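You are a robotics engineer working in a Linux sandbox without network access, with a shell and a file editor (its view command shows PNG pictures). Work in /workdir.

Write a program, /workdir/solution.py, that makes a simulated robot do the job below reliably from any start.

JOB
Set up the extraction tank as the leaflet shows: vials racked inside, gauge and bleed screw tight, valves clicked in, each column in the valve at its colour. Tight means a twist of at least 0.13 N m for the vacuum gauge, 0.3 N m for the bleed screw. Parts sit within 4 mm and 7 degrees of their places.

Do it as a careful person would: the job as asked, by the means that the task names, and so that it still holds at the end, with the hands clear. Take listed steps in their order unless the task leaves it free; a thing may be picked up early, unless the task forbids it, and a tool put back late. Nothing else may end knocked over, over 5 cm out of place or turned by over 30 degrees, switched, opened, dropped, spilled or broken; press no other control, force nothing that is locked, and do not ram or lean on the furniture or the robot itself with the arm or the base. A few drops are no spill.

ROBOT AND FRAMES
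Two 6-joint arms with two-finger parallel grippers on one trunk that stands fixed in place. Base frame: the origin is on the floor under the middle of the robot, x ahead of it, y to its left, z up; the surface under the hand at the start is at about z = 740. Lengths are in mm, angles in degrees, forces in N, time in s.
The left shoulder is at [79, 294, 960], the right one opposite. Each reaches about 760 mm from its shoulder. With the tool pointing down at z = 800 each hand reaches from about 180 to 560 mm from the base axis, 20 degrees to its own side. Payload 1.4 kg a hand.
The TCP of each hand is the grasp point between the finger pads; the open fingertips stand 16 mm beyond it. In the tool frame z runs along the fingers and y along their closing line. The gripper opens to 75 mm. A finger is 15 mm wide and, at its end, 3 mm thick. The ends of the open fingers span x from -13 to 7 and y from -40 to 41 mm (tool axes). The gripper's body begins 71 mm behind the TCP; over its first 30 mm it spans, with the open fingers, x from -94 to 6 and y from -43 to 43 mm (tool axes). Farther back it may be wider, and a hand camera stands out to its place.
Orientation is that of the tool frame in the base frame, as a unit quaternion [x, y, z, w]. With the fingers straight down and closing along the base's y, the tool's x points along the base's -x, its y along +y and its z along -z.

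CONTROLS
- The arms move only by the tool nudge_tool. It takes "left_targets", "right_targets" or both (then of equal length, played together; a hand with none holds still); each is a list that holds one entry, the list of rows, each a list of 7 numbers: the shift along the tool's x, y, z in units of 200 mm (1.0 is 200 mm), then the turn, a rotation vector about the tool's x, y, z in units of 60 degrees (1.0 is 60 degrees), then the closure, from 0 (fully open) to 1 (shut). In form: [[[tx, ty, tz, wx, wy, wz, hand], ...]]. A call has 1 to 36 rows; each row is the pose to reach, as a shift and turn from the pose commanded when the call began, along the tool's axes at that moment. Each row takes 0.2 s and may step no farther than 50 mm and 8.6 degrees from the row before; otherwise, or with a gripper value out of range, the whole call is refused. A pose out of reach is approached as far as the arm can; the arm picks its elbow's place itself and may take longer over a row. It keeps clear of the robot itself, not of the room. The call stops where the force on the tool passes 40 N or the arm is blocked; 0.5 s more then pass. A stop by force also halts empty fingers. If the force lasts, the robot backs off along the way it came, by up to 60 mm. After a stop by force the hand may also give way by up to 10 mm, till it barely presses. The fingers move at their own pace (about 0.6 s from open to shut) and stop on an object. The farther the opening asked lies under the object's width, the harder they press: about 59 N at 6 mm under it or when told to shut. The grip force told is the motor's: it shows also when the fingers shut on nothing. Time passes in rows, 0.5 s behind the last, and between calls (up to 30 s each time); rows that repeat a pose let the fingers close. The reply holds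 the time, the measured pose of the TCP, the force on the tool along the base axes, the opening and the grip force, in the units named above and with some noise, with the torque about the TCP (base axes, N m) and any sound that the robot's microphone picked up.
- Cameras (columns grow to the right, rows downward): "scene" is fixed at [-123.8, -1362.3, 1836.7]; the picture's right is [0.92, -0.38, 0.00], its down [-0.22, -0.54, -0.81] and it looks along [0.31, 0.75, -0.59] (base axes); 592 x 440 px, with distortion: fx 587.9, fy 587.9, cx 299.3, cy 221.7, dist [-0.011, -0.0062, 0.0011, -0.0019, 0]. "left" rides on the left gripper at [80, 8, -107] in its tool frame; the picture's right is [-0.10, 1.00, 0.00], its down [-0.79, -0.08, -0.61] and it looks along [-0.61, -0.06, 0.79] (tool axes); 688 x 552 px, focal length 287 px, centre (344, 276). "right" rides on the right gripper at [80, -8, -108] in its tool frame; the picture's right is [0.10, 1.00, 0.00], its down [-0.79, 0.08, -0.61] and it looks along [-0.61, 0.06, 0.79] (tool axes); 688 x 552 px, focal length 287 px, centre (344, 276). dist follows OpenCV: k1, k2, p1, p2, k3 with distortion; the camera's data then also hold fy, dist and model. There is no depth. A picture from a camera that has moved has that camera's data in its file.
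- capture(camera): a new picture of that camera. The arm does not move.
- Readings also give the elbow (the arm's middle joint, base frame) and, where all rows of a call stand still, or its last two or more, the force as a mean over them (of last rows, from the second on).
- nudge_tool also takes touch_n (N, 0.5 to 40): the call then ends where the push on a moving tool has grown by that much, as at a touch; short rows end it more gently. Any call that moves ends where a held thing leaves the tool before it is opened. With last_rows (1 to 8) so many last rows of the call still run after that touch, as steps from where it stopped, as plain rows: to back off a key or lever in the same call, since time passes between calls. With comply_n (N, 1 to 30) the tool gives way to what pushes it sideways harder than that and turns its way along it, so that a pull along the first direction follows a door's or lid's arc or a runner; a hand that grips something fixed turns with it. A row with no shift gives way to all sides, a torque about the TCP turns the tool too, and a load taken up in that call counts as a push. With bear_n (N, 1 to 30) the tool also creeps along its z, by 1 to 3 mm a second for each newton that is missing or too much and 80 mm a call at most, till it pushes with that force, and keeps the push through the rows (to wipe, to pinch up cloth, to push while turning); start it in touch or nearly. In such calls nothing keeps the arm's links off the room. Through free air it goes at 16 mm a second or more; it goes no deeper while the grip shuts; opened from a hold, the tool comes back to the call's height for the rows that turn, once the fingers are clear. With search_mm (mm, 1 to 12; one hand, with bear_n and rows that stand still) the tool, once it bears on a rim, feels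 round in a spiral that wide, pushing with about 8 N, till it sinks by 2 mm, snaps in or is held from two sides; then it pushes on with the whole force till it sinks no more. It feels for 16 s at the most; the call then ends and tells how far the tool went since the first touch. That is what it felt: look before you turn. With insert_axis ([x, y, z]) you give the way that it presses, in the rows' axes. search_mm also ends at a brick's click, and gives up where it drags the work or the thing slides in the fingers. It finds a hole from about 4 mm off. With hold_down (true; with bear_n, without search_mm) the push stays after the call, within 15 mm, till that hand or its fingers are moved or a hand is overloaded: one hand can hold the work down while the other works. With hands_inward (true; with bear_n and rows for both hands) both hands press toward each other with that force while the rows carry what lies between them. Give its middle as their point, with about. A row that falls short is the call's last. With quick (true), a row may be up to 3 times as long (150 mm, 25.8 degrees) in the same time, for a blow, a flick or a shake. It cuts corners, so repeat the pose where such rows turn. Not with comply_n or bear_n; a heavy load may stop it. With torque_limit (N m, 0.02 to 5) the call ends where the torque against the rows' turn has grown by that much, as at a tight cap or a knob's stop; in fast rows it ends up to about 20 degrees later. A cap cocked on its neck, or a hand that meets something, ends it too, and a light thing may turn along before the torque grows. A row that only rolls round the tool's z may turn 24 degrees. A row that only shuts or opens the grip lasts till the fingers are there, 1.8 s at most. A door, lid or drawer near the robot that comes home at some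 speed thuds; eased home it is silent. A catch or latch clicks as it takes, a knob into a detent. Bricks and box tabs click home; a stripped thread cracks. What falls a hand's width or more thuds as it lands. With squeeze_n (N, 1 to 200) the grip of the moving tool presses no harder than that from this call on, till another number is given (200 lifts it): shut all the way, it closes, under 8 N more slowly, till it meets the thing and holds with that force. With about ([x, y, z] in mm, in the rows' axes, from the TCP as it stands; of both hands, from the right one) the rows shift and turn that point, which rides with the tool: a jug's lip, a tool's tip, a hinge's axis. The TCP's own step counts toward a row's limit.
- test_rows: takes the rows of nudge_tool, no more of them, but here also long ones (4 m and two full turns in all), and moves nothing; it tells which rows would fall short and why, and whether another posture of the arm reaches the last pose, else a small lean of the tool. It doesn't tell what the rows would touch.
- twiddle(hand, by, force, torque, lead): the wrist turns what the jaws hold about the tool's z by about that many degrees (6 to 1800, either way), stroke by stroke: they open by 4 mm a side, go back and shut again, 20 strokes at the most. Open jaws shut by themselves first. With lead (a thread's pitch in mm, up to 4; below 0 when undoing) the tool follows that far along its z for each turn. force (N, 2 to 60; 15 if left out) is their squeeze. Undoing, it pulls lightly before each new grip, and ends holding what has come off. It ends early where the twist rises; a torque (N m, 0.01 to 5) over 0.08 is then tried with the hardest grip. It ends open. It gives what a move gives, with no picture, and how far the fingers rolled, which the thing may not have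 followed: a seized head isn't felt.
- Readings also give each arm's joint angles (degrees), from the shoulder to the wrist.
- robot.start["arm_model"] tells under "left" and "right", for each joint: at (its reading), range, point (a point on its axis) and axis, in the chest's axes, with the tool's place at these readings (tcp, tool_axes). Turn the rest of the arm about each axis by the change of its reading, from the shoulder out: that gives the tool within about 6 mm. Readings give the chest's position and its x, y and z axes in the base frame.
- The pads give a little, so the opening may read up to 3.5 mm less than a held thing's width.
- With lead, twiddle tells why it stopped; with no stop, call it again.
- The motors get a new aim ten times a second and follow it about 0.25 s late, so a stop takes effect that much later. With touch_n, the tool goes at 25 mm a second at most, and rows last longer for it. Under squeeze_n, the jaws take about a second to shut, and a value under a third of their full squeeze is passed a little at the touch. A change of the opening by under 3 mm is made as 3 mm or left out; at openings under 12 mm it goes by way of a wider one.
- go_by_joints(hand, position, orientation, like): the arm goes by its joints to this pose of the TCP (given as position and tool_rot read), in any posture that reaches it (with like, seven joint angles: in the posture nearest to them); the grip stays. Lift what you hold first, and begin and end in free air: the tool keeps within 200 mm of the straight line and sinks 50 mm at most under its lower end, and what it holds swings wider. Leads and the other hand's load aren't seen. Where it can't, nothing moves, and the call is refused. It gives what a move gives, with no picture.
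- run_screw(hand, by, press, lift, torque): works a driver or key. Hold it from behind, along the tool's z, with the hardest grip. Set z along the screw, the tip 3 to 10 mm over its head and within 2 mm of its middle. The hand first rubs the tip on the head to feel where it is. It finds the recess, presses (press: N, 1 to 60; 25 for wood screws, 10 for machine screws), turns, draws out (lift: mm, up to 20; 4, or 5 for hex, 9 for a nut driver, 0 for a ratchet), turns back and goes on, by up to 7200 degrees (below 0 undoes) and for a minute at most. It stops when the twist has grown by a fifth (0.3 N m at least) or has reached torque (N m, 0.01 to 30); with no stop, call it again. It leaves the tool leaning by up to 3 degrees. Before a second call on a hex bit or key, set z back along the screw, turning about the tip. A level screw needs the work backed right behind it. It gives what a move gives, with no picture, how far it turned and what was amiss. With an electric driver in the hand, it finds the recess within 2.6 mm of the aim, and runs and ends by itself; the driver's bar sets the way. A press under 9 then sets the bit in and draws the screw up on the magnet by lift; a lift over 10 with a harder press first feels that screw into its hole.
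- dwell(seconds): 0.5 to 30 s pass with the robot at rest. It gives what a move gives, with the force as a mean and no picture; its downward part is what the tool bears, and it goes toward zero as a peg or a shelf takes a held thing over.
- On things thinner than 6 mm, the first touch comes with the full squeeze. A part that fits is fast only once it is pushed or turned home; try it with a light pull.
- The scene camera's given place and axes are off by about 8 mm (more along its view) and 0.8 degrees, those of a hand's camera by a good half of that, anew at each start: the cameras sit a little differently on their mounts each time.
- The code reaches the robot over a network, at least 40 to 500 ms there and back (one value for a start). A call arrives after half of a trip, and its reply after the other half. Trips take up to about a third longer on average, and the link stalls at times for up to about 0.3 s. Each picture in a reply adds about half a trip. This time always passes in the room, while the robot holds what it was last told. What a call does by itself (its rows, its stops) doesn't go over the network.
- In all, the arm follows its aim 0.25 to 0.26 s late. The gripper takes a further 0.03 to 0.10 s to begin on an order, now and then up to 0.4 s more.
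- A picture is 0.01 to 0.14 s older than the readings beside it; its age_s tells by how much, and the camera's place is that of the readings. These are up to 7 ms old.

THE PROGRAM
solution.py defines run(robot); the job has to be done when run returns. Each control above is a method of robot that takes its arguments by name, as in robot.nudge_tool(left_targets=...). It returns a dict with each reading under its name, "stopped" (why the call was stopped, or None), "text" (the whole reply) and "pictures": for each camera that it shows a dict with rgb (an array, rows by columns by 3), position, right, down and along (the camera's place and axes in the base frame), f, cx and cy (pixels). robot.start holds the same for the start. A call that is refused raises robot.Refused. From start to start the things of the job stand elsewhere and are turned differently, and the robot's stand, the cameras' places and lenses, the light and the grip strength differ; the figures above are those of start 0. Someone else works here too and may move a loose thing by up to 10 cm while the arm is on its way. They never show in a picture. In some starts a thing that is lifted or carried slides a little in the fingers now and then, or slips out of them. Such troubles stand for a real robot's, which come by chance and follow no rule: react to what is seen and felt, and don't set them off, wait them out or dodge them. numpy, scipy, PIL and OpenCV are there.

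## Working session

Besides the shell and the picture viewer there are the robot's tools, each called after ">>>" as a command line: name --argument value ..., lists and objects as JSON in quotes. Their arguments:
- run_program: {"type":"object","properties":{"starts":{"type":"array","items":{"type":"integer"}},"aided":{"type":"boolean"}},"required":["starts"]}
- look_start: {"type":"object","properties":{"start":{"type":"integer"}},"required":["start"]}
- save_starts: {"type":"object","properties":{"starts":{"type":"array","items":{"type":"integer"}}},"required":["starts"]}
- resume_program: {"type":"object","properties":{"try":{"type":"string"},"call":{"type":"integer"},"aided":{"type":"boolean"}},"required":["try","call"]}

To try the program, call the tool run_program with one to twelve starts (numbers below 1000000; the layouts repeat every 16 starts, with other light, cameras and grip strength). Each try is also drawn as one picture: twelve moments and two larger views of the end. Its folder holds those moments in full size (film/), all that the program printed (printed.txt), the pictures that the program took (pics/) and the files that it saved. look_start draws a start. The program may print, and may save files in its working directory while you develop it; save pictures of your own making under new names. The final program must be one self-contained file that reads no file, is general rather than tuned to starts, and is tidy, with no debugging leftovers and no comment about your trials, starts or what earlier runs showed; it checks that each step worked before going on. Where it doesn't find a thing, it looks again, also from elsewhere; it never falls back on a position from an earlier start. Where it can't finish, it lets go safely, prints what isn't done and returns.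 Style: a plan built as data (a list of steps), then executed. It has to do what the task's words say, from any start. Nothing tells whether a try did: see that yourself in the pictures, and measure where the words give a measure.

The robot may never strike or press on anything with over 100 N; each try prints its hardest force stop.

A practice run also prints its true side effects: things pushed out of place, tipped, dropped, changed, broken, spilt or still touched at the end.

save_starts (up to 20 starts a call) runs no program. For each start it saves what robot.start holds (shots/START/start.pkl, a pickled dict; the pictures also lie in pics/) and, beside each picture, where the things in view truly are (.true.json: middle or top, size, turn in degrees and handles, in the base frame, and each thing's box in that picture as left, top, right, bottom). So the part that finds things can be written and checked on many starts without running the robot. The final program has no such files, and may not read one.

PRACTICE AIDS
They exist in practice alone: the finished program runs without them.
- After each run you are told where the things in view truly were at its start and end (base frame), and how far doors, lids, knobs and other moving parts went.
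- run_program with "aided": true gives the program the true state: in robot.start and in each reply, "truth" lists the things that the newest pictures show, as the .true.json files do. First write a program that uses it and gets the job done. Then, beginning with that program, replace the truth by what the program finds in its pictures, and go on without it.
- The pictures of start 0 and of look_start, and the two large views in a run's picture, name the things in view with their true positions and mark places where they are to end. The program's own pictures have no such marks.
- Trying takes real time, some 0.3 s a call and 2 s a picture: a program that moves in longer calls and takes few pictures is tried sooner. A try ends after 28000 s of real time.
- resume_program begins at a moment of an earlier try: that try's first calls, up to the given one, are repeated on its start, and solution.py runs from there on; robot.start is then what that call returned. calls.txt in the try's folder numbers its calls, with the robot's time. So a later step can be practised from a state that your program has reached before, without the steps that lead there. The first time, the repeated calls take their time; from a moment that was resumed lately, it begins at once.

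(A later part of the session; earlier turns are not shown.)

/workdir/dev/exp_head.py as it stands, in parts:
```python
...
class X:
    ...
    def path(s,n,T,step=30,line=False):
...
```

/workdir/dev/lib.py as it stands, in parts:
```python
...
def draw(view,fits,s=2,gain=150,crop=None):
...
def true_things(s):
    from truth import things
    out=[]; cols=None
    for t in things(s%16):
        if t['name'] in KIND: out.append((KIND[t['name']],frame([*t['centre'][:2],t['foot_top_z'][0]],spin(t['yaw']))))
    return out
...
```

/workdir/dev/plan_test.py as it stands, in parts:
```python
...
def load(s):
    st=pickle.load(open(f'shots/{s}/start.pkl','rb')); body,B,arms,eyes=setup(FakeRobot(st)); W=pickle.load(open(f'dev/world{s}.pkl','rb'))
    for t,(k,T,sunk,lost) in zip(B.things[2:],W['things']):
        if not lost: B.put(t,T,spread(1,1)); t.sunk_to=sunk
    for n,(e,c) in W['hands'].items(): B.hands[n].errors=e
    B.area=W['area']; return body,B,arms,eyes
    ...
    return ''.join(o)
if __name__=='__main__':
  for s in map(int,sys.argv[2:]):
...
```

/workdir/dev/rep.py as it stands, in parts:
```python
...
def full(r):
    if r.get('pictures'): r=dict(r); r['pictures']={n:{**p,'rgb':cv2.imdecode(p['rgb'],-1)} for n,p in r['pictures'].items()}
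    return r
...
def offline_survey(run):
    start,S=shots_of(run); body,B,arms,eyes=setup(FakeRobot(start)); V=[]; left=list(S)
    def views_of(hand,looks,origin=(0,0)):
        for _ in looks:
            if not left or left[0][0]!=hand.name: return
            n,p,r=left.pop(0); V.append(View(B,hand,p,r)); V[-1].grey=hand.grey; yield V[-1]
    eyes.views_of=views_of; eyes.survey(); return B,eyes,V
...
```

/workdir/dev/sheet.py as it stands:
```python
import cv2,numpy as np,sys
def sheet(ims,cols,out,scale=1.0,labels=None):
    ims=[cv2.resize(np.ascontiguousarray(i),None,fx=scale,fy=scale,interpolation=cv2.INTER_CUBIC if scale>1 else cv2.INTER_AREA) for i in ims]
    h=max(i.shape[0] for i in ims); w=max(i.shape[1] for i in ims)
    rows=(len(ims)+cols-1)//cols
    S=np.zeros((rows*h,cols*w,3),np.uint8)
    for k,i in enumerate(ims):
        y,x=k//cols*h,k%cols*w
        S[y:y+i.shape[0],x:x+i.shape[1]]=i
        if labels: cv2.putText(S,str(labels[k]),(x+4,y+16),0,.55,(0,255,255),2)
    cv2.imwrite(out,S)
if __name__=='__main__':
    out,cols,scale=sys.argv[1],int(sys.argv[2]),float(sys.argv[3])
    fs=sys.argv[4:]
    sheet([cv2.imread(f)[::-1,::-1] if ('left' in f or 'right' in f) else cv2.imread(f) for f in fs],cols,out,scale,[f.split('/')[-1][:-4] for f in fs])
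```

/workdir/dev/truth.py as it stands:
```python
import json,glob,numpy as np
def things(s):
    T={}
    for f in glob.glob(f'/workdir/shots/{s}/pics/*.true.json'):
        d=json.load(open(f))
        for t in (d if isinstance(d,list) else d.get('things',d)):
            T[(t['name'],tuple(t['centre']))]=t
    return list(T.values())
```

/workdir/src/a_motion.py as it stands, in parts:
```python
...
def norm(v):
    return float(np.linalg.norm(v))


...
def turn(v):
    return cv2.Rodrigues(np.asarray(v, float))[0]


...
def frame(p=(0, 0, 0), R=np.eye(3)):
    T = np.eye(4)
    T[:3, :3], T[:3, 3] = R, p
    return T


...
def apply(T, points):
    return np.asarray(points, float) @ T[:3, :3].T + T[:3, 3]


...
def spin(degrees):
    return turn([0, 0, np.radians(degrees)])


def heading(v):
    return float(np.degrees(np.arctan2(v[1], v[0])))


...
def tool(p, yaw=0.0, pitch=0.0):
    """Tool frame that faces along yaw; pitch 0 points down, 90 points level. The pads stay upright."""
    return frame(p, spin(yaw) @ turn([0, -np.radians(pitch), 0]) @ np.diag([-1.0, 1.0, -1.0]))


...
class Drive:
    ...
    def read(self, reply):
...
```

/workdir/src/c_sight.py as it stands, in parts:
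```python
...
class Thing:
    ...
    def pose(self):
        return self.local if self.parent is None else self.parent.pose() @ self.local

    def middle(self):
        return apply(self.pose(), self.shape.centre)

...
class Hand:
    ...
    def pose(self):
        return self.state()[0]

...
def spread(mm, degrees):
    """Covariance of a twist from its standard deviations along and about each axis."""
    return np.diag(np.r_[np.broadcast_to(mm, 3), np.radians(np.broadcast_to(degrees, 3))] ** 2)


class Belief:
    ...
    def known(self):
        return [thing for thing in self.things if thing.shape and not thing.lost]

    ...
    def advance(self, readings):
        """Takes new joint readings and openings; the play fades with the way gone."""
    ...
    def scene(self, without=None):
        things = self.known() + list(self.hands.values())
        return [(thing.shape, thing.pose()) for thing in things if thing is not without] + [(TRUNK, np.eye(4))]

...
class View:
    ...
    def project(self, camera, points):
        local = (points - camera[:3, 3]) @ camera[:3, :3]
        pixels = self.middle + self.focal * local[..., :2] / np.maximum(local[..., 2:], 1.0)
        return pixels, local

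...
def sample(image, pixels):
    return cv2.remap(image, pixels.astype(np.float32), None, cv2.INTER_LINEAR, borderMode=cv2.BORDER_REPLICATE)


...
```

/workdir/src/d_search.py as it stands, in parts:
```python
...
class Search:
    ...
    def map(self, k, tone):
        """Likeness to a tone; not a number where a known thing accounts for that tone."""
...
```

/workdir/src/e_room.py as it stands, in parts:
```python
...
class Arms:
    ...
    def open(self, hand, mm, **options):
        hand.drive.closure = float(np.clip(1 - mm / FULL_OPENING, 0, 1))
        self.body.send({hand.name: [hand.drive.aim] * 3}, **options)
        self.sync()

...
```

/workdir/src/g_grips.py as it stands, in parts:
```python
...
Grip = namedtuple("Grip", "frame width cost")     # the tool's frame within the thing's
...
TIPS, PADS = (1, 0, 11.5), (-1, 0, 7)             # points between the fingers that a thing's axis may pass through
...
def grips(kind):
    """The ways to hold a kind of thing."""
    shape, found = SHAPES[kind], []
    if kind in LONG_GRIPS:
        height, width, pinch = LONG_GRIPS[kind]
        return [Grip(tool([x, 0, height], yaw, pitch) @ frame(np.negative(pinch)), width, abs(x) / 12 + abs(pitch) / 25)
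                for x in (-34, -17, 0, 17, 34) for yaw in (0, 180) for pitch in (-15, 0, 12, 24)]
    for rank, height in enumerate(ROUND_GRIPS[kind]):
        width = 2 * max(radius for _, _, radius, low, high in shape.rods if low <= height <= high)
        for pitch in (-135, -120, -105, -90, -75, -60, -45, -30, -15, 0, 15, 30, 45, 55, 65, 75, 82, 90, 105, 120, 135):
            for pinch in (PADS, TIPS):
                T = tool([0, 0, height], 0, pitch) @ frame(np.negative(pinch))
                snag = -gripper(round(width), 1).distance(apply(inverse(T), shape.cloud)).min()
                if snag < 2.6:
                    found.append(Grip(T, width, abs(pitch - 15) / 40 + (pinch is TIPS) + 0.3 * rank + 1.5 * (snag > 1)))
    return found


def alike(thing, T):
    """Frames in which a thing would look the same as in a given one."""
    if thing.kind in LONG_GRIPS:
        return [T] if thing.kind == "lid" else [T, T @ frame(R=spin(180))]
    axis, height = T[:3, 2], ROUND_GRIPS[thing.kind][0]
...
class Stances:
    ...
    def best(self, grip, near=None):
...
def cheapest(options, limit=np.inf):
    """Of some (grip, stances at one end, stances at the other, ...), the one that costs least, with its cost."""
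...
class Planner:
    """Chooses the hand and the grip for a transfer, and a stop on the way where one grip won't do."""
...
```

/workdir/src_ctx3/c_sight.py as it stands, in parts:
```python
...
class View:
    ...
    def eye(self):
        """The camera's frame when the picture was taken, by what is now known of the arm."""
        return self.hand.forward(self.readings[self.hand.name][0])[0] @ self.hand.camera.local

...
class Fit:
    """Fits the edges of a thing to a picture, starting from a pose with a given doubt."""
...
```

View /workdir/start0/pics/000_scene.png

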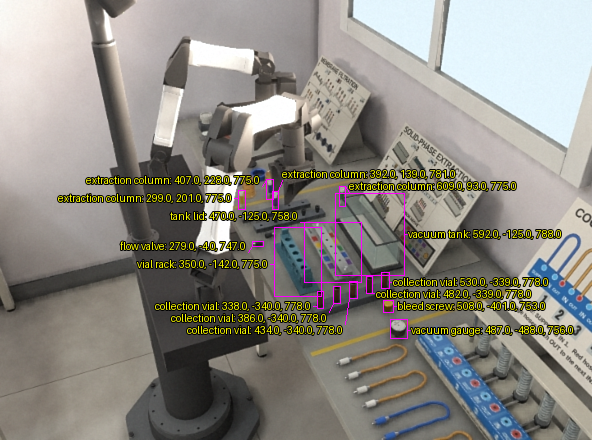

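```bash
cd /workdir; export OPENBLAS_NUM_THREADS=1; python - <<'E'
import sys; sys.path.insert(0,'dev')
from truth import things
for t in things(0): print({k:v for k,v in t.items() if k not in('box',)})
E
ls v | head -80
```

```text
{'name': 'vacuum tank', 'centre': [592.0, -125.0, 788.0], 'size': [284.0, 100.0, 96.0], 'yaw': -94.0, 'tilt': 0, 'foot_top_z': [740.0, 835.0]}
{'name': 'vial rack', 'centre': [350.0, -142.0, 775.0], 'size': [242.0, 60.0, 70.0], 'yaw': -93.0, 'tilt': 0, 'foot_top_z': [740.0, 810.0]}
{'name': 'tank lid', 'centre': [470.0, -125.0, 758.0], 'size': [260.0, 78.0, 37.0], 'yaw': -93.0, 'tilt': 0, 'foot_top_z': [740.0, 777.0]}
{'name': 'collection vial', 'centre': [338.0, -340.0, 778.0], 'size': [16.0, 16.0, 66.0], 'yaw': -90.0, 'tilt': 0, 'foot_top_z': [745.0, 811.0]}
{'name': 'extraction column', 'centre': [411.0, 189.0, 775.0], 'size': [19.0, 19.0, 70.0], 'yaw': -176.0, 'tilt': 0, 'foot_top_z': [740.0, 811.0]}
{'name': 'collection vial', 'centre': [386.0, -340.0, 778.0], 'size': [16.0, 16.0, 66.0], 'yaw': -90.0, 'tilt': 0, 'foot_top_z': [745.0, 811.0]}
{'name': 'extraction column', 'centre': [299.0, 201.0, 775.0], 'size': [19.0, 19.0, 70.0], 'yaw': 143.0, 'tilt': 0, 'foot_top_z': [740.0, 811.0]}
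{'name': 'collection vial', 'centre': [434.0, -340.0, 778.0], 'size': [16.0, 16.0, 66.0], 'yaw': -90.0, 'tilt': 0, 'foot_top_z': [745.0, 811.0]}
{'name': 'extraction column', 'centre': [609.0, 93.0, 775.0], 'size': [19.0, 19.0, 70.0], 'yaw': -32.0, 'tilt': 0, 'foot_top_z': [740.0, 811.0]}
{'name': 'collection vial', 'centre': [482.0, -339.0, 778.0], 'size': [16.0, 16.0, 66.0], 'yaw': -90.0, 'tilt': 0, 'foot_top_z': [745.0, 811.0]}
{'name': 'extraction column', 'centre': [407.0, 228.0, 775.0], 'size': [19.0, 19.0, 70.0], 'yaw': 77.0, 'tilt': 0, 'foot_top_z': [740.0, 811.0]}
{'name': 'collection vial', 'centre': [530.0, -339.0, 778.0], 'size': [16.0, 16.0, 66.0], 'yaw': -90.0, 'tilt': 0, 'foot_top_z': [745.0, 811.0]}
{'name': 'extraction column', 'centre': [392.0, 139.0, 781.0], 'size': [19.0, 19.0, 70.0], 'yaw': -89.0, 'tilt': 0, 'foot_top_z': [746.0, 816.0]}
{'name': 'vacuum gauge', 'centre': [487.0, -488.0, 756.0], 'size': [40.0, 40.0, 33.0], 'yaw': -168.0, 'tilt': 0, 'foot_top_z': [740.0, 773.0]}
{'name': 'bleed screw', 'centre': [508.0, -401.0, 753.0], 'size': [26.0, 26.0, 26.0], 'yaw': 106.0, 'tilt': 0, 'foot_top_z': [740.0, 766.0]}
{'name': 'flow valve', 'centre': [279.0, -4.0, 747.0], 'size': [14.0, 14.0, 32.0], 'yaw': 172.0, 'tilt': 90, 'foot_top_z': [740.0, 754.0]}
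a.png
b.png
hand0.png
hand1.png
hand2.png
hand3.png
o1
o2
s0.png
s0_-1.png
s0_1.png
s13.png
s13_-1.png
s13_1.png
s14.png
s14_-1.png
s14_1.png
s15.png
s15_-1.png
s15_1.png
s1_-1.png
s1_1.png
s4_-1.png
s4_1.png
s6.png
s6_-1.png
s6_1.png
s9_-1.png
s9_1.png
scene0.png
scene1.png
scene2.png
scene3.png
```

View /workdir/v/s14_1.png

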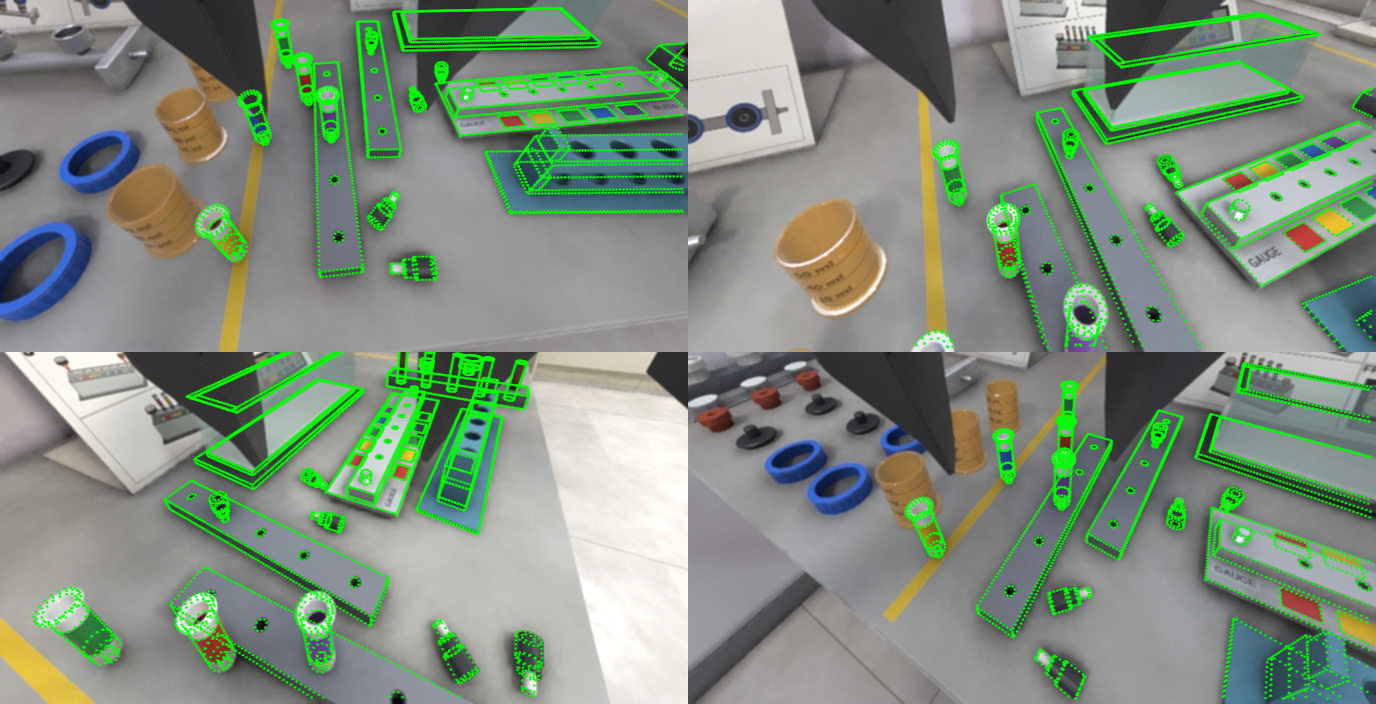

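```bash
cd /workdir; export OPENBLAS_NUM_THREADS=1; cat > dev/topview.py <<'E'
from plan_test import *
def top(B,s=1.0,box=((130,-560),(760,380)),extra=()):
    (x0,y0),(x1,y1)=box; im=np.full((int((x1-x0)*s),int((y1-y0)*s),3),170,np.uint8)
    P=lambda p:np.c_[(y1-p[:,1])*s,(x1-p[:,0])*s]
    items=[]
    for shape,T in [(t.shape,t.pose()) for t in B.known()]+list(extra):
        tones=iter(shape.tones)
        for c,o in zip(shape.corners,shape.opaque):
            if o: items.append((apply(T,c),next(tones)))
        for x,y,r,lo,hi in shape.rods:
            a=np.linspace(0,6.28,20); items.append((apply(T,np.vstack([np.c_[x+r*np.cos(a),y+r*np.sin(a),0*a+z] for z in(lo,hi)])),next(tones)))
    for pts,tone in sorted(items,key=lambda i:i[0][:,2].max()):
        cv2.fillConvexPoly(im,cv2.convexHull((P(pts)*16).astype(np.int32)),tuple(float(v) for v in np.clip(tone[::-1]*170,0,255)),cv2.LINE_AA,4)
    for y in(-300,300):
        for r in(470,): cv2.circle(im,tuple(int(v) for v in P(np.array([[60,y]]))[0]),int(r*s),(0,0,0),1)
    return im
if __name__=='__main__':
    ims=[]
    for s in map(int,sys.argv[1:]):
        body,B,arms,eyes=load(s); im=top(B,.75); cv2.putText(im,str(s),(5,20),0,.7,(0,0,0),2); ims.append(im)
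    sheet(ims,2,'v/top.png')
E
python dev/topview.py 0 1 4 6 9 14 15
```

```text
(no output)
```

View /workdir/v/top.png

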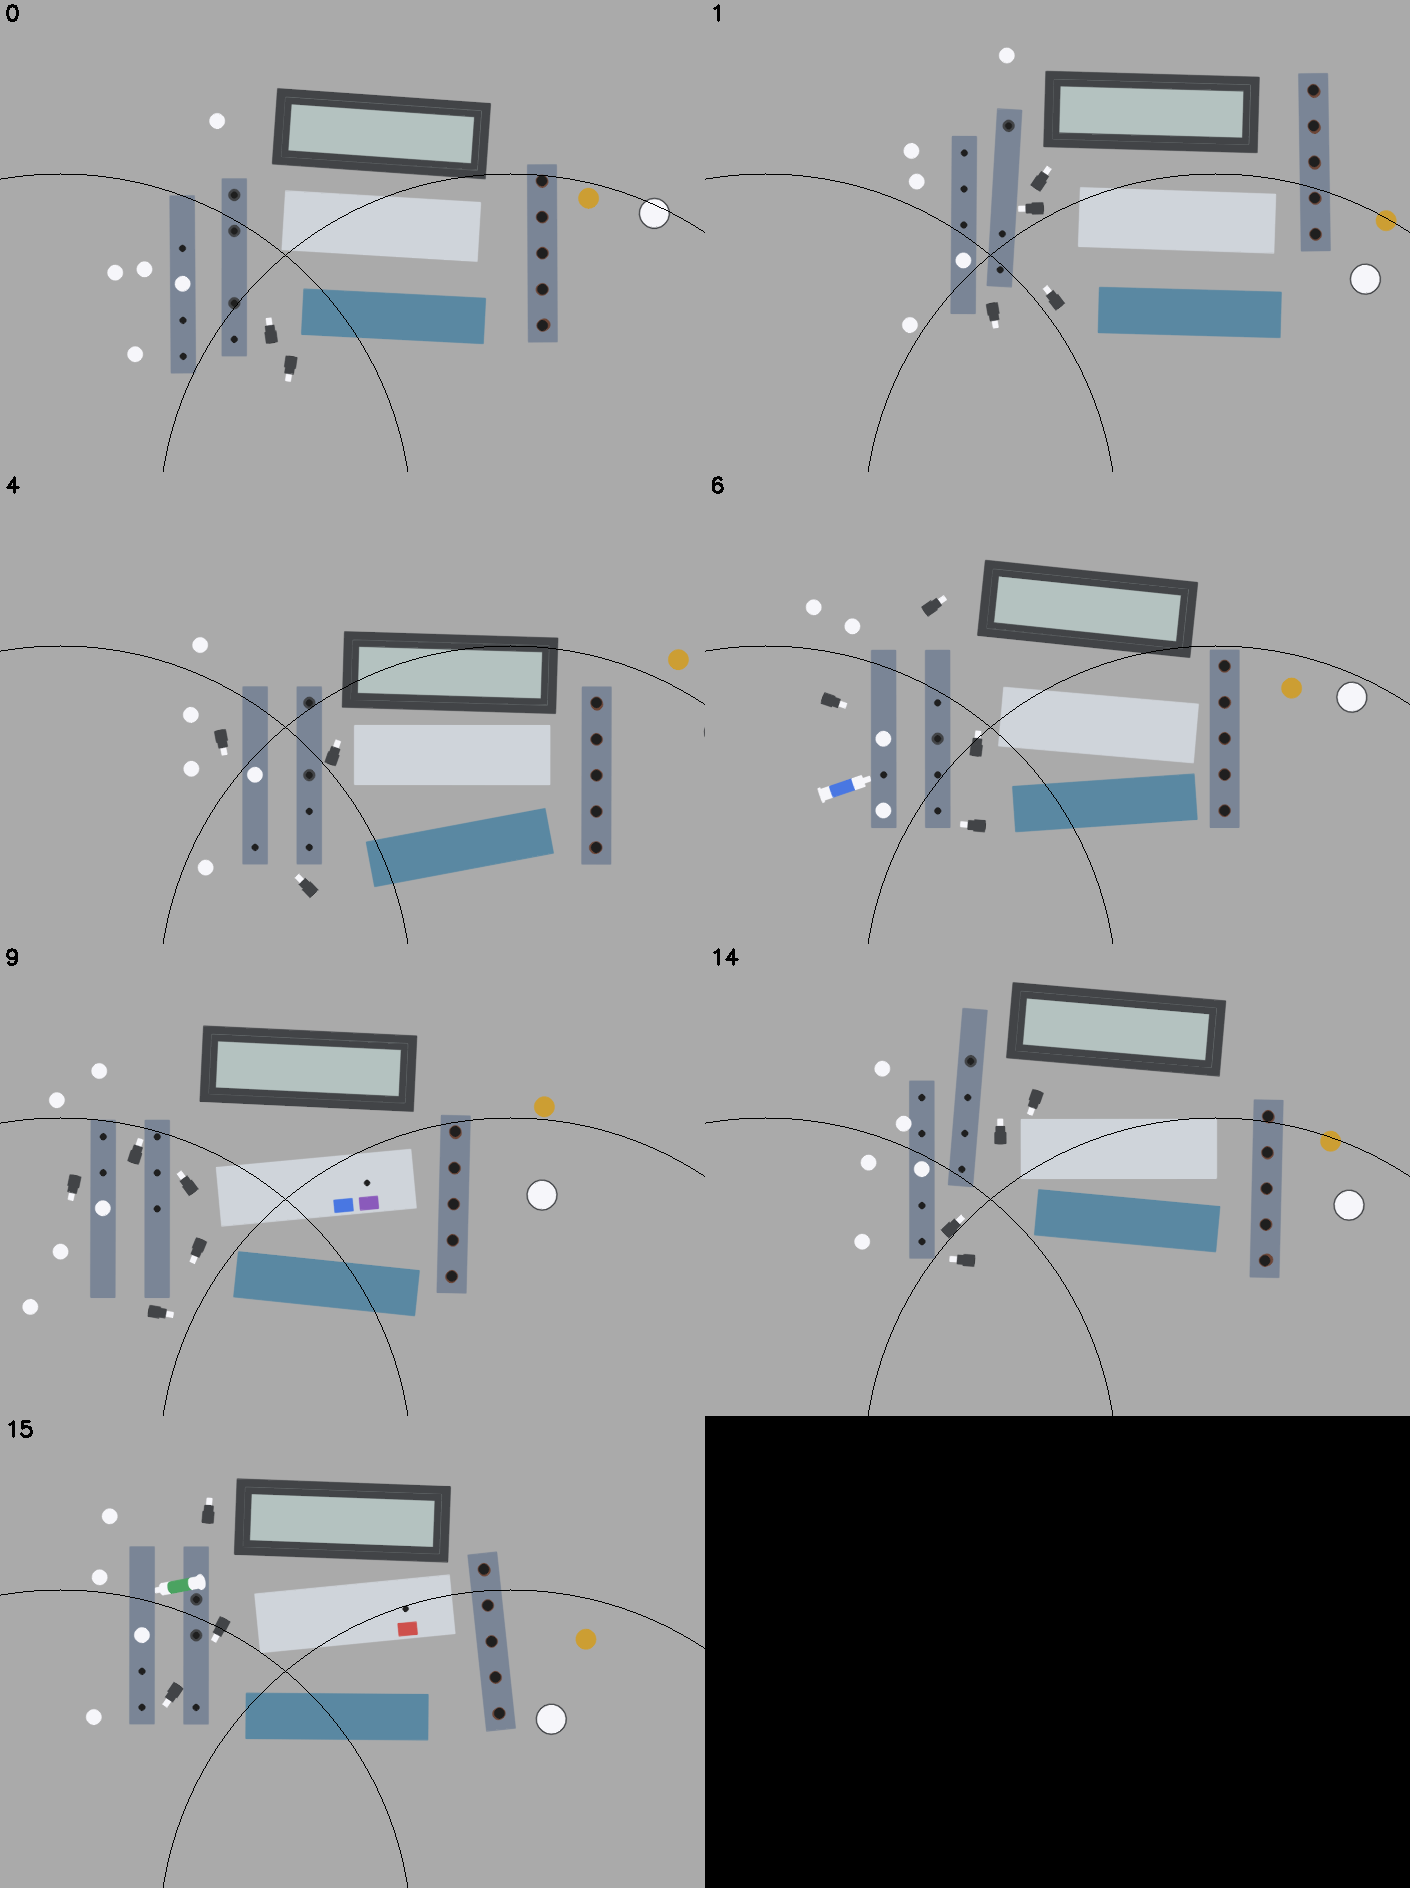

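```bash
cd /workdir; cat dev/exp6.py | cut -c1-260; tail -25 runs/007_start0/log.txt | cut -c1-200; tail -3 runs/008_start0/log.txt | cut -c1-900
```

```text
def viewpose(target,yaw,pitch,z):
    R=tool([0,0,0],yaw,pitch)[:3,:3]
    ray=R@np.array([-np.sin(np.radians(20)),0,np.cos(np.radians(20))]); off=R@np.array([80,0,-108.])
    t=np.r_[target,750.]; d=(z+off[2]-t[2])/-ray[2]
    return frame(t-d*ray-off,R)
def run(robot):
    x=X(robot); k=which(robot); D=x.b.drives
    try:
        lid=[t for t in robot.start['truth'] if t['name']=='tank lid'][0]['centre'][:2]
        x.go(left=tool([390,110,970],-25,15),right=tool([390,-210,970],15,15),line=False); x.snap('left'); x.snap('right')
        for l,r in ((((-80,260),0,10,910),((-40,-270),0,10,910)),(((100,260),-15,20,900),((110,-250),15,20,900)),(((20,170),-60,20,910),((20,-150),60,20,910)),(((-60,290),35,15,920),((20,-60),-15,30,930))):
            T={}
            for n,(t,yaw,pitch,z) in (('left',l),('right',r)):
                P=viewpose(np.add(lid,t),yaw,pitch,z); c=D[n].chain
                for i in range(30):
                    if c.solve(P,c.guess(P),0.08) is not None: break
                    v=np.r_[P[:2,3]-c.points[0][:2],0]; P=shifted(P,unit(v)*(-10 if norm(v)>350 else 10))
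                if P[0,3]<270: P[0,3]=270
                T[n]=P
            x.go(line=False,**T); x.snap('left'); x.snap('right')
        x.save()
        if k in (0,1):
            x.go(left=tool([400,200,900],-10,20 if k else 0),right=tool([400,-250,900],10,0 if k else 45),line=False)
            out=[]; base={n:D[n].q.copy() for n in D}
            seq=list(np.arange(0,2.1,.2))+list(np.arange(2,-2.1,-.2))+list(np.arange(-2,2.1,.2))+[2,2,2,-2,-2,-2,2,-1.5,1.2,1.4,1.6,-1,-1.2,-1.4,1,1.1,1.2,1.3,5,5.2,5.4,-5,-5.2,-5.4,0,0,0]
            for s in seq:
                x.b.send({n:[base[n]+np.radians(s)*np.array([.5,1,-1,1,.5,1])] for n in D})
                out.append({n:(D[n].aim.copy(),D[n].q.copy(),D[n].force,D[n].torque) for n in D})
            pickle.dump(out,open('stair.pkl','wb'))
    finally: x.save()
 r [ 250. -480. 1000.] err [-0.6  0.3  0.4] [ 0.25 -0.01 -0.07  0.2   0.54  0.33] F [ 2.3 -1.5  1.3] 
 l [ 250.  450. 1000.] err [0.6 0.7 3.1] [-0.05  0.38 -1.04  0.8  -0.07 -0.27] F [1.1 1.  0.7] 
left joints allow a turn about the tool's z of: [170.0, -70.0]
chest position: [-0.1, -0.2, 959.9]
chest axes: [[1.0, 0.0, 0.0], [0.0, 1.0, 0.0], [0.0, 0.0, 1.0]]
```

```bash
cd /workdir; export OPENBLAS_NUM_THREADS=1; cat > dev/edge.py <<'E'
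from lib import *
ims=[]
for s in range(16):
    st=pickle.load(open(f'shots/{s}/start.pkl','rb')); p=st['pictures']['scene']; T=dict(true_things(s))
    xs,ys=np.meshgrid(np.arange(560,60,-2.),np.arange(300,-500,-2.),indexing='ij'); P=np.dstack([xs,ys,0*xs+740])-p['position']
    l=P@np.array([p['right'],p['down'],p['along']]).T; px=l[...,:2]/l[...,2:]*p['f']+[p['cx'],p['cy']]
    im=np.ascontiguousarray(sample(np.asarray(p['rgb']),px)[...,::-1])[:,30:370]; im=np.ascontiguousarray(im)
    for x in(400,300,200): cv2.line(im,(0,(560-x)//2),(25,(560-x)//2),(0,0,255),1)
    cv2.putText(im,'%d r%d l%d t%d'%(s,*[T[k][0,3] if k in T else 0 for k in('rack','lid','tank')]),(5,15),0,.5,(0,255,255),1); ims.append(im)
sheet(ims,4,'v/a.png')
E
python dev/edge.py
```

```text
(no output)
```

View /workdir/v/a.png

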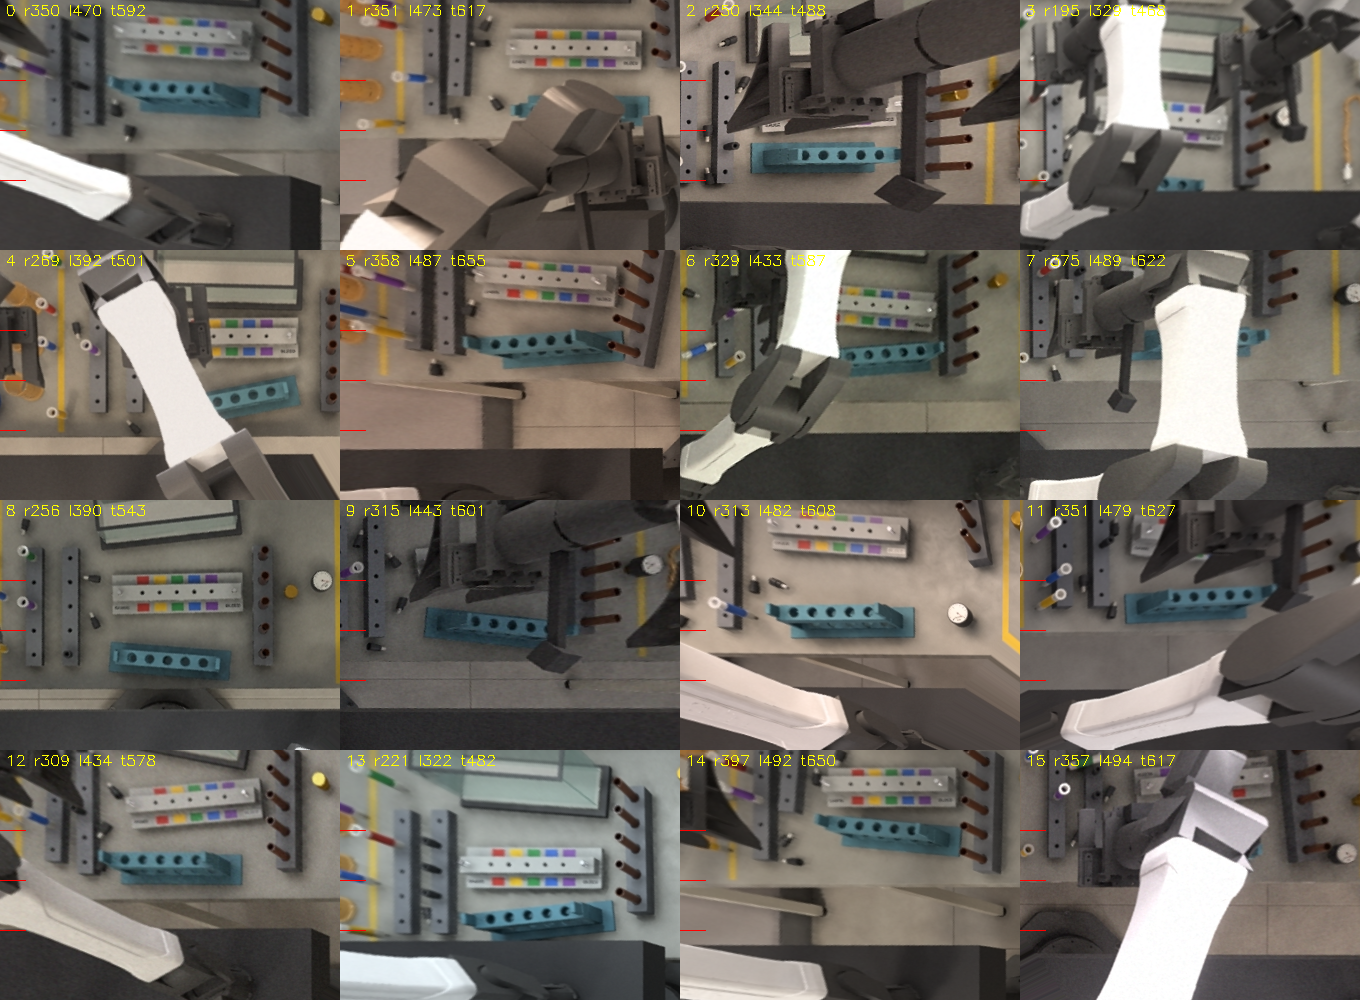

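```bash
cd /workdir; grep -n -A32 "^def run" runs/007_start0/solution.py | cut -c1-250 | tail -24; grep -n "grip\|drag" runs/007_start0/log.txt | cut -c1-200
```

```text
307:def run(robot):
308-    x=X(robot); D=x.b.drives; rng=np.random.default_rng(5)
309-    try:
310-        lid=np.array([t for t in robot.start['truth'] if t['name']=='tank lid'][0]['centre'][:2])
311-        park={'left':tool([250,450,1000],20,10),'right':tool([250,-480,1000],-20,10)}
312-        for n,o in (('left','right'),('right','left')):
313-            x.go(line=False,**{o:park[o]}); c=D[n].chain; P=[]
314-            while len(P)<22:
315-                T=viewpose(lid+[rng.uniform(-70,0),rng.uniform(-50,50)],rng.uniform(-110,110),rng.uniform(-15,65),rng.uniform(890,960))
316-                if T[0,3]<270 or T[0,3]>lid[0]+30 or abs(T[1,3]-lid[1])>260 or apply(T,[-94,0,-71])[0]>lid[0]+110 or apply(T,[90,0,-110])[0]>lid[0]+110 or apply(T,[0,0,-200])[0]<170 or apply(T,[-44,0,-200])[0]>lid[0]+60: continue
317-                q=c.solve(T,c.guess(T),0.1)
318-                if q is not None: P.append(q)
319-            q=D[n].q; k=0
320-            while P:
321-                q=P.pop(int(np.argmin([np.abs(p-q).max() for p in P]))); k+=1
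322-                for qq in [q]+([q+np.radians(2.5)*rng.choice([-1,1],6),q] if k%5==0 else []):
323-                    m=int(np.degrees(np.abs(qq-D[n].q).max())/6)+2; a=D[n].q
324-                    ok=x.b.follow({n:[a+(qq-a)*(i+1)/m for i in range(m)]}); x.snap(n)
325-                    if not ok: say(x.b.heard)
326-    finally: x.save()
```

```bash
cd /workdir; export OPENBLAS_NUM_THREADS=1
python - <<'E'
import re
p='src/g_grips.py'; s=open(p).read()
s=s.replace('''                    found.append(Grip(T, width, abs(pitch - 15) / 40 + (pinch is TIPS) + 0.3 * rank + 1.5 * (snag > 1)))
    return found
''','''                    found.append(Grip(T, width, abs(pitch - 15) / 40 + (pinch is TIPS) + 0.3 * rank + 1.5 * (snag > 1)))
    if kind == "valve":                           # end to end, for one that lies where no finger fits beside it
        found += [Grip(frame(shape.centre, turn([0, -np.pi / 2, 0])) @ tool([0, 0, 0], 90, pitch) @ frame(np.negative(TIPS)),
                       2 * shape.half[2], 3 + abs(pitch) / 40) for pitch in (-45, -30, -15, 0, 15, 30, 45)]
        found += [Grip(frame(R=spin(180)) @ frame(shape.centre, turn([0, -np.pi / 2, 0])) @ tool([0, 0, 0], -90, pitch) @ frame(np.negative(TIPS)),
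                       2 * shape.half[2], 3 + abs(pitch) / 40) for pitch in (-45, -30, -15, 0, 15, 30, 45)]
    return found
''')
open(p,'w').write(s)
E
cat > dev/t.py <<'E'
from plan_test import *
for s in map(int,sys.argv[1:]):
    body,B,arms,eyes=load(s); p=eyes.parts; p['lid'][0].lost=True; p['rack'][0].lost=True; p['tank'][0].lost=True
    for v in p['valve']:
        if abs(v.pose()[2,2])>.9: continue
        P=Planner(B,v); o=[]
        for name,G in(('side',[g for g in grips('valve') if g.width<20]),('ends',[g for g in grips('valve') if g.width>20])):
            c,opt=cheapest([(g,a) for a in P.source for g in G]); o.append('%s %.1f'%(name,c))
            if opt: st=opt[1].best(opt[0]); o.append('(p%.0f open %.0f)'%(np.degrees(np.arccos(-st.frame[2,2])),st.opening))
        print(s,v.middle(),'tilt %.1f head %.0f'%(np.degrees(np.arcsin(v.pose()[2,2])),heading(v.pose()[:3,2])),*o)
E
python dev/t.py 1 4 6 9 14 15
```

```text
1 [339.88  -4.47 745.53] tilt 0.0 head 9 side 5.9 (p15 open 28) ends 5.4 (p0 open 46)
1 [523.45 -69.09 745.27] tilt 1.7 head 146 side 5.5 (p28 open 28) ends inf
1 [364.66 -83.03 745.82] tilt -0.4 head -143 side 5.0 (p45 open 28) ends 5.6 (p15 open 46)
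1 [482.55 -53.88 745.41] tilt -2.7 head -89 side 6.1 (p48 open 28) ends inf
4 [399.81  84.27 745.11] tilt -2.3 head 11 side inf ends inf
4 [386.83 -64.95 745.45] tilt 1.2 head 161 side inf ends 6.0 (p1 open 46)
4 [210.18 -26.74 746.15] tilt 0.1 head -136 side 6.4 (p15 open 28) ends inf
6 [583.73  74.   747.53] tilt 5.1 head 124 side 3.8 (p40 open 28) ends 7.2 (p45 open 46)
6 [289.63  23.48 746.15] tilt 0.4 head -95 side 4.7 (p0 open 28) ends 5.5 (p0 open 46)
6 [398.75  18.06 745.67] tilt 1.0 head 173 side 5.3 (p44 open 28) ends 5.7 (p1 open 46)
6 [454.08 208.1  744.45] tilt 1.2 head 71 side 6.8 (p16 open 28) ends inf
9 [351.07 118.06 746.14] tilt -0.7 head -22 side 4.7 (p1 open 28) ends 5.5 (p1 open 46)
9 [442.74 132.04 745.73] tilt 0.8 head -144 side 5.0 (p44 open 28) ends 5.9 (p1 open 46)
9 [268.81 165.98 746.36] tilt 1.2 head 80 side 6.9 (p16 open 23) ends 5.6 (p1 open 46)
9 [484.79 198.19 745.39] tilt 1.7 head 162 side inf ends inf
9 [435.46 283.27 745.6 ] tilt -2.2 head -11 side 6.5 (p2 open 23) ends 6.4 (p2 open 46)
14 [548.93 -58.04 745.67] tilt -2.5 head -19 side 6.8 (p28 open 28) ends inf
14 [339.54  37.74 746.01] tilt -0.5 head -95 side 5.0 (p1 open 28) ends 5.3 (p1 open 46)
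14 [385.29  48.71 745.78] tilt 0.6 head 134 side 5.6 (p1 open 28) ends 5.8 (p1 open 46)
14 [510.83 -13.18 745.18] tilt 1.4 head -179 side 5.5 (p44 open 28) ends inf
15 [475.14  88.1  745.9 ] tilt -1.2 head -27 side 7.2 (p14 open 23) ends inf
15 [634.61 102.49 747.  ] tilt 3.1 head 175 side 6.4 (p27 open 28) ends inf
15 [387.85 151.65 746.45] tilt 0.0 head -34 side inf ends inf
```

```bash
cd /workdir; export OPENBLAS_NUM_THREADS=1; python - <<'E'
p='src/g_grips.py'; s=open(p).read()
a=s.index('    if kind == "valve":      '); b=s.index('    return found\n',a)
s=s[:a]+'''    if kind == "valve":                           # end to end, for one that lies where no finger fits beside it
        lying = frame(shape.centre, turn([0, -np.pi / 2, 0]))
        found += [Grip(lying @ tool([0, 0, 0], yaw, pitch) @ frame(np.negative(TIPS)), 2 * shape.half[2], 3 + abs(pitch) / 40)
                  for yaw in (-90, 90) for pitch in (-30, -15, 0, 15, 30, 45)]
'''+s[b:]
open(p,'w').write(s)
E
cat > dev/t.py <<'E'
from rep import *
B,eyes,V=offline_survey('008_start9'); ims=[]
for t in eyes.parts['valve']:
    D=sorted(V,key=lambda v:norm(v.eye()[:3,3]-t.middle())); k=0
    for v in D:
        B.advance(v.readings); f=Fit(v,t,t.pose(),spread(1,2),B.scene(t))
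        if f.amount>15 and k<4:
            k+=1; px=v.project(v.eye(),t.middle())[0]; ims.append(draw(v,[f],5,crop=(*px,30))); print(t.middle(),f.moved[:3],'%.2f'%f.support)
sheet(ims,5,'v/a.png')
E
python dev/t.py
```

```text
[351.09 118.05 746.09] [ 0.42 -0.07  0.4 ] 0.95
[351.09 118.05 746.09] [0.13 0.13 0.17] 0.97
[351.09 118.05 746.09] [-0.13 -0.15  0.16] 0.92
[351.09 118.05 746.09] [ 0.    0.33 -0.09] 0.98
[442.76 132.11 745.68] [-0.67  0.02 -0.1 ] 0.87
[442.76 132.11 745.68] [-0.11 -0.3   0.14] 0.90
[442.76 132.11 745.68] [0.55 0.02 0.34] 0.82
[442.76 132.11 745.68] [-0.02  0.39 -0.14] 0.96
[268.94 166.06 746.55] [ 0.47 -0.34 -0.14] 0.82
[268.94 166.06 746.55] [0.04 0.67 0.16] 0.84
[268.94 166.06 746.55] [-0.31 -0.44 -0.43] 0.82
[268.94 166.06 746.55] [ 0.73 -0.11  0.  ] 0.92
[435.37 283.32 745.56] [-0.45  0.13 -0.22] 0.94
[435.37 283.32 745.56] [-0.18  0.49 -0.01] 0.95
[435.37 283.32 745.56] [ 0.36 -0.12  0.3 ] 0.90
[435.37 283.32 745.56] [ 0.05 -0.18  0.02] 0.82
[484.66 198.28 745.41] [-0.5  -0.02 -0.34] 0.64
[484.66 198.28 745.41] [-0.04 -0.42 -0.01] 0.67
[484.66 198.28 745.41] [0.13 0.33 0.02] 0.75
[484.66 198.28 745.41] [ 0.4 -0.   0.4] 0.78
```

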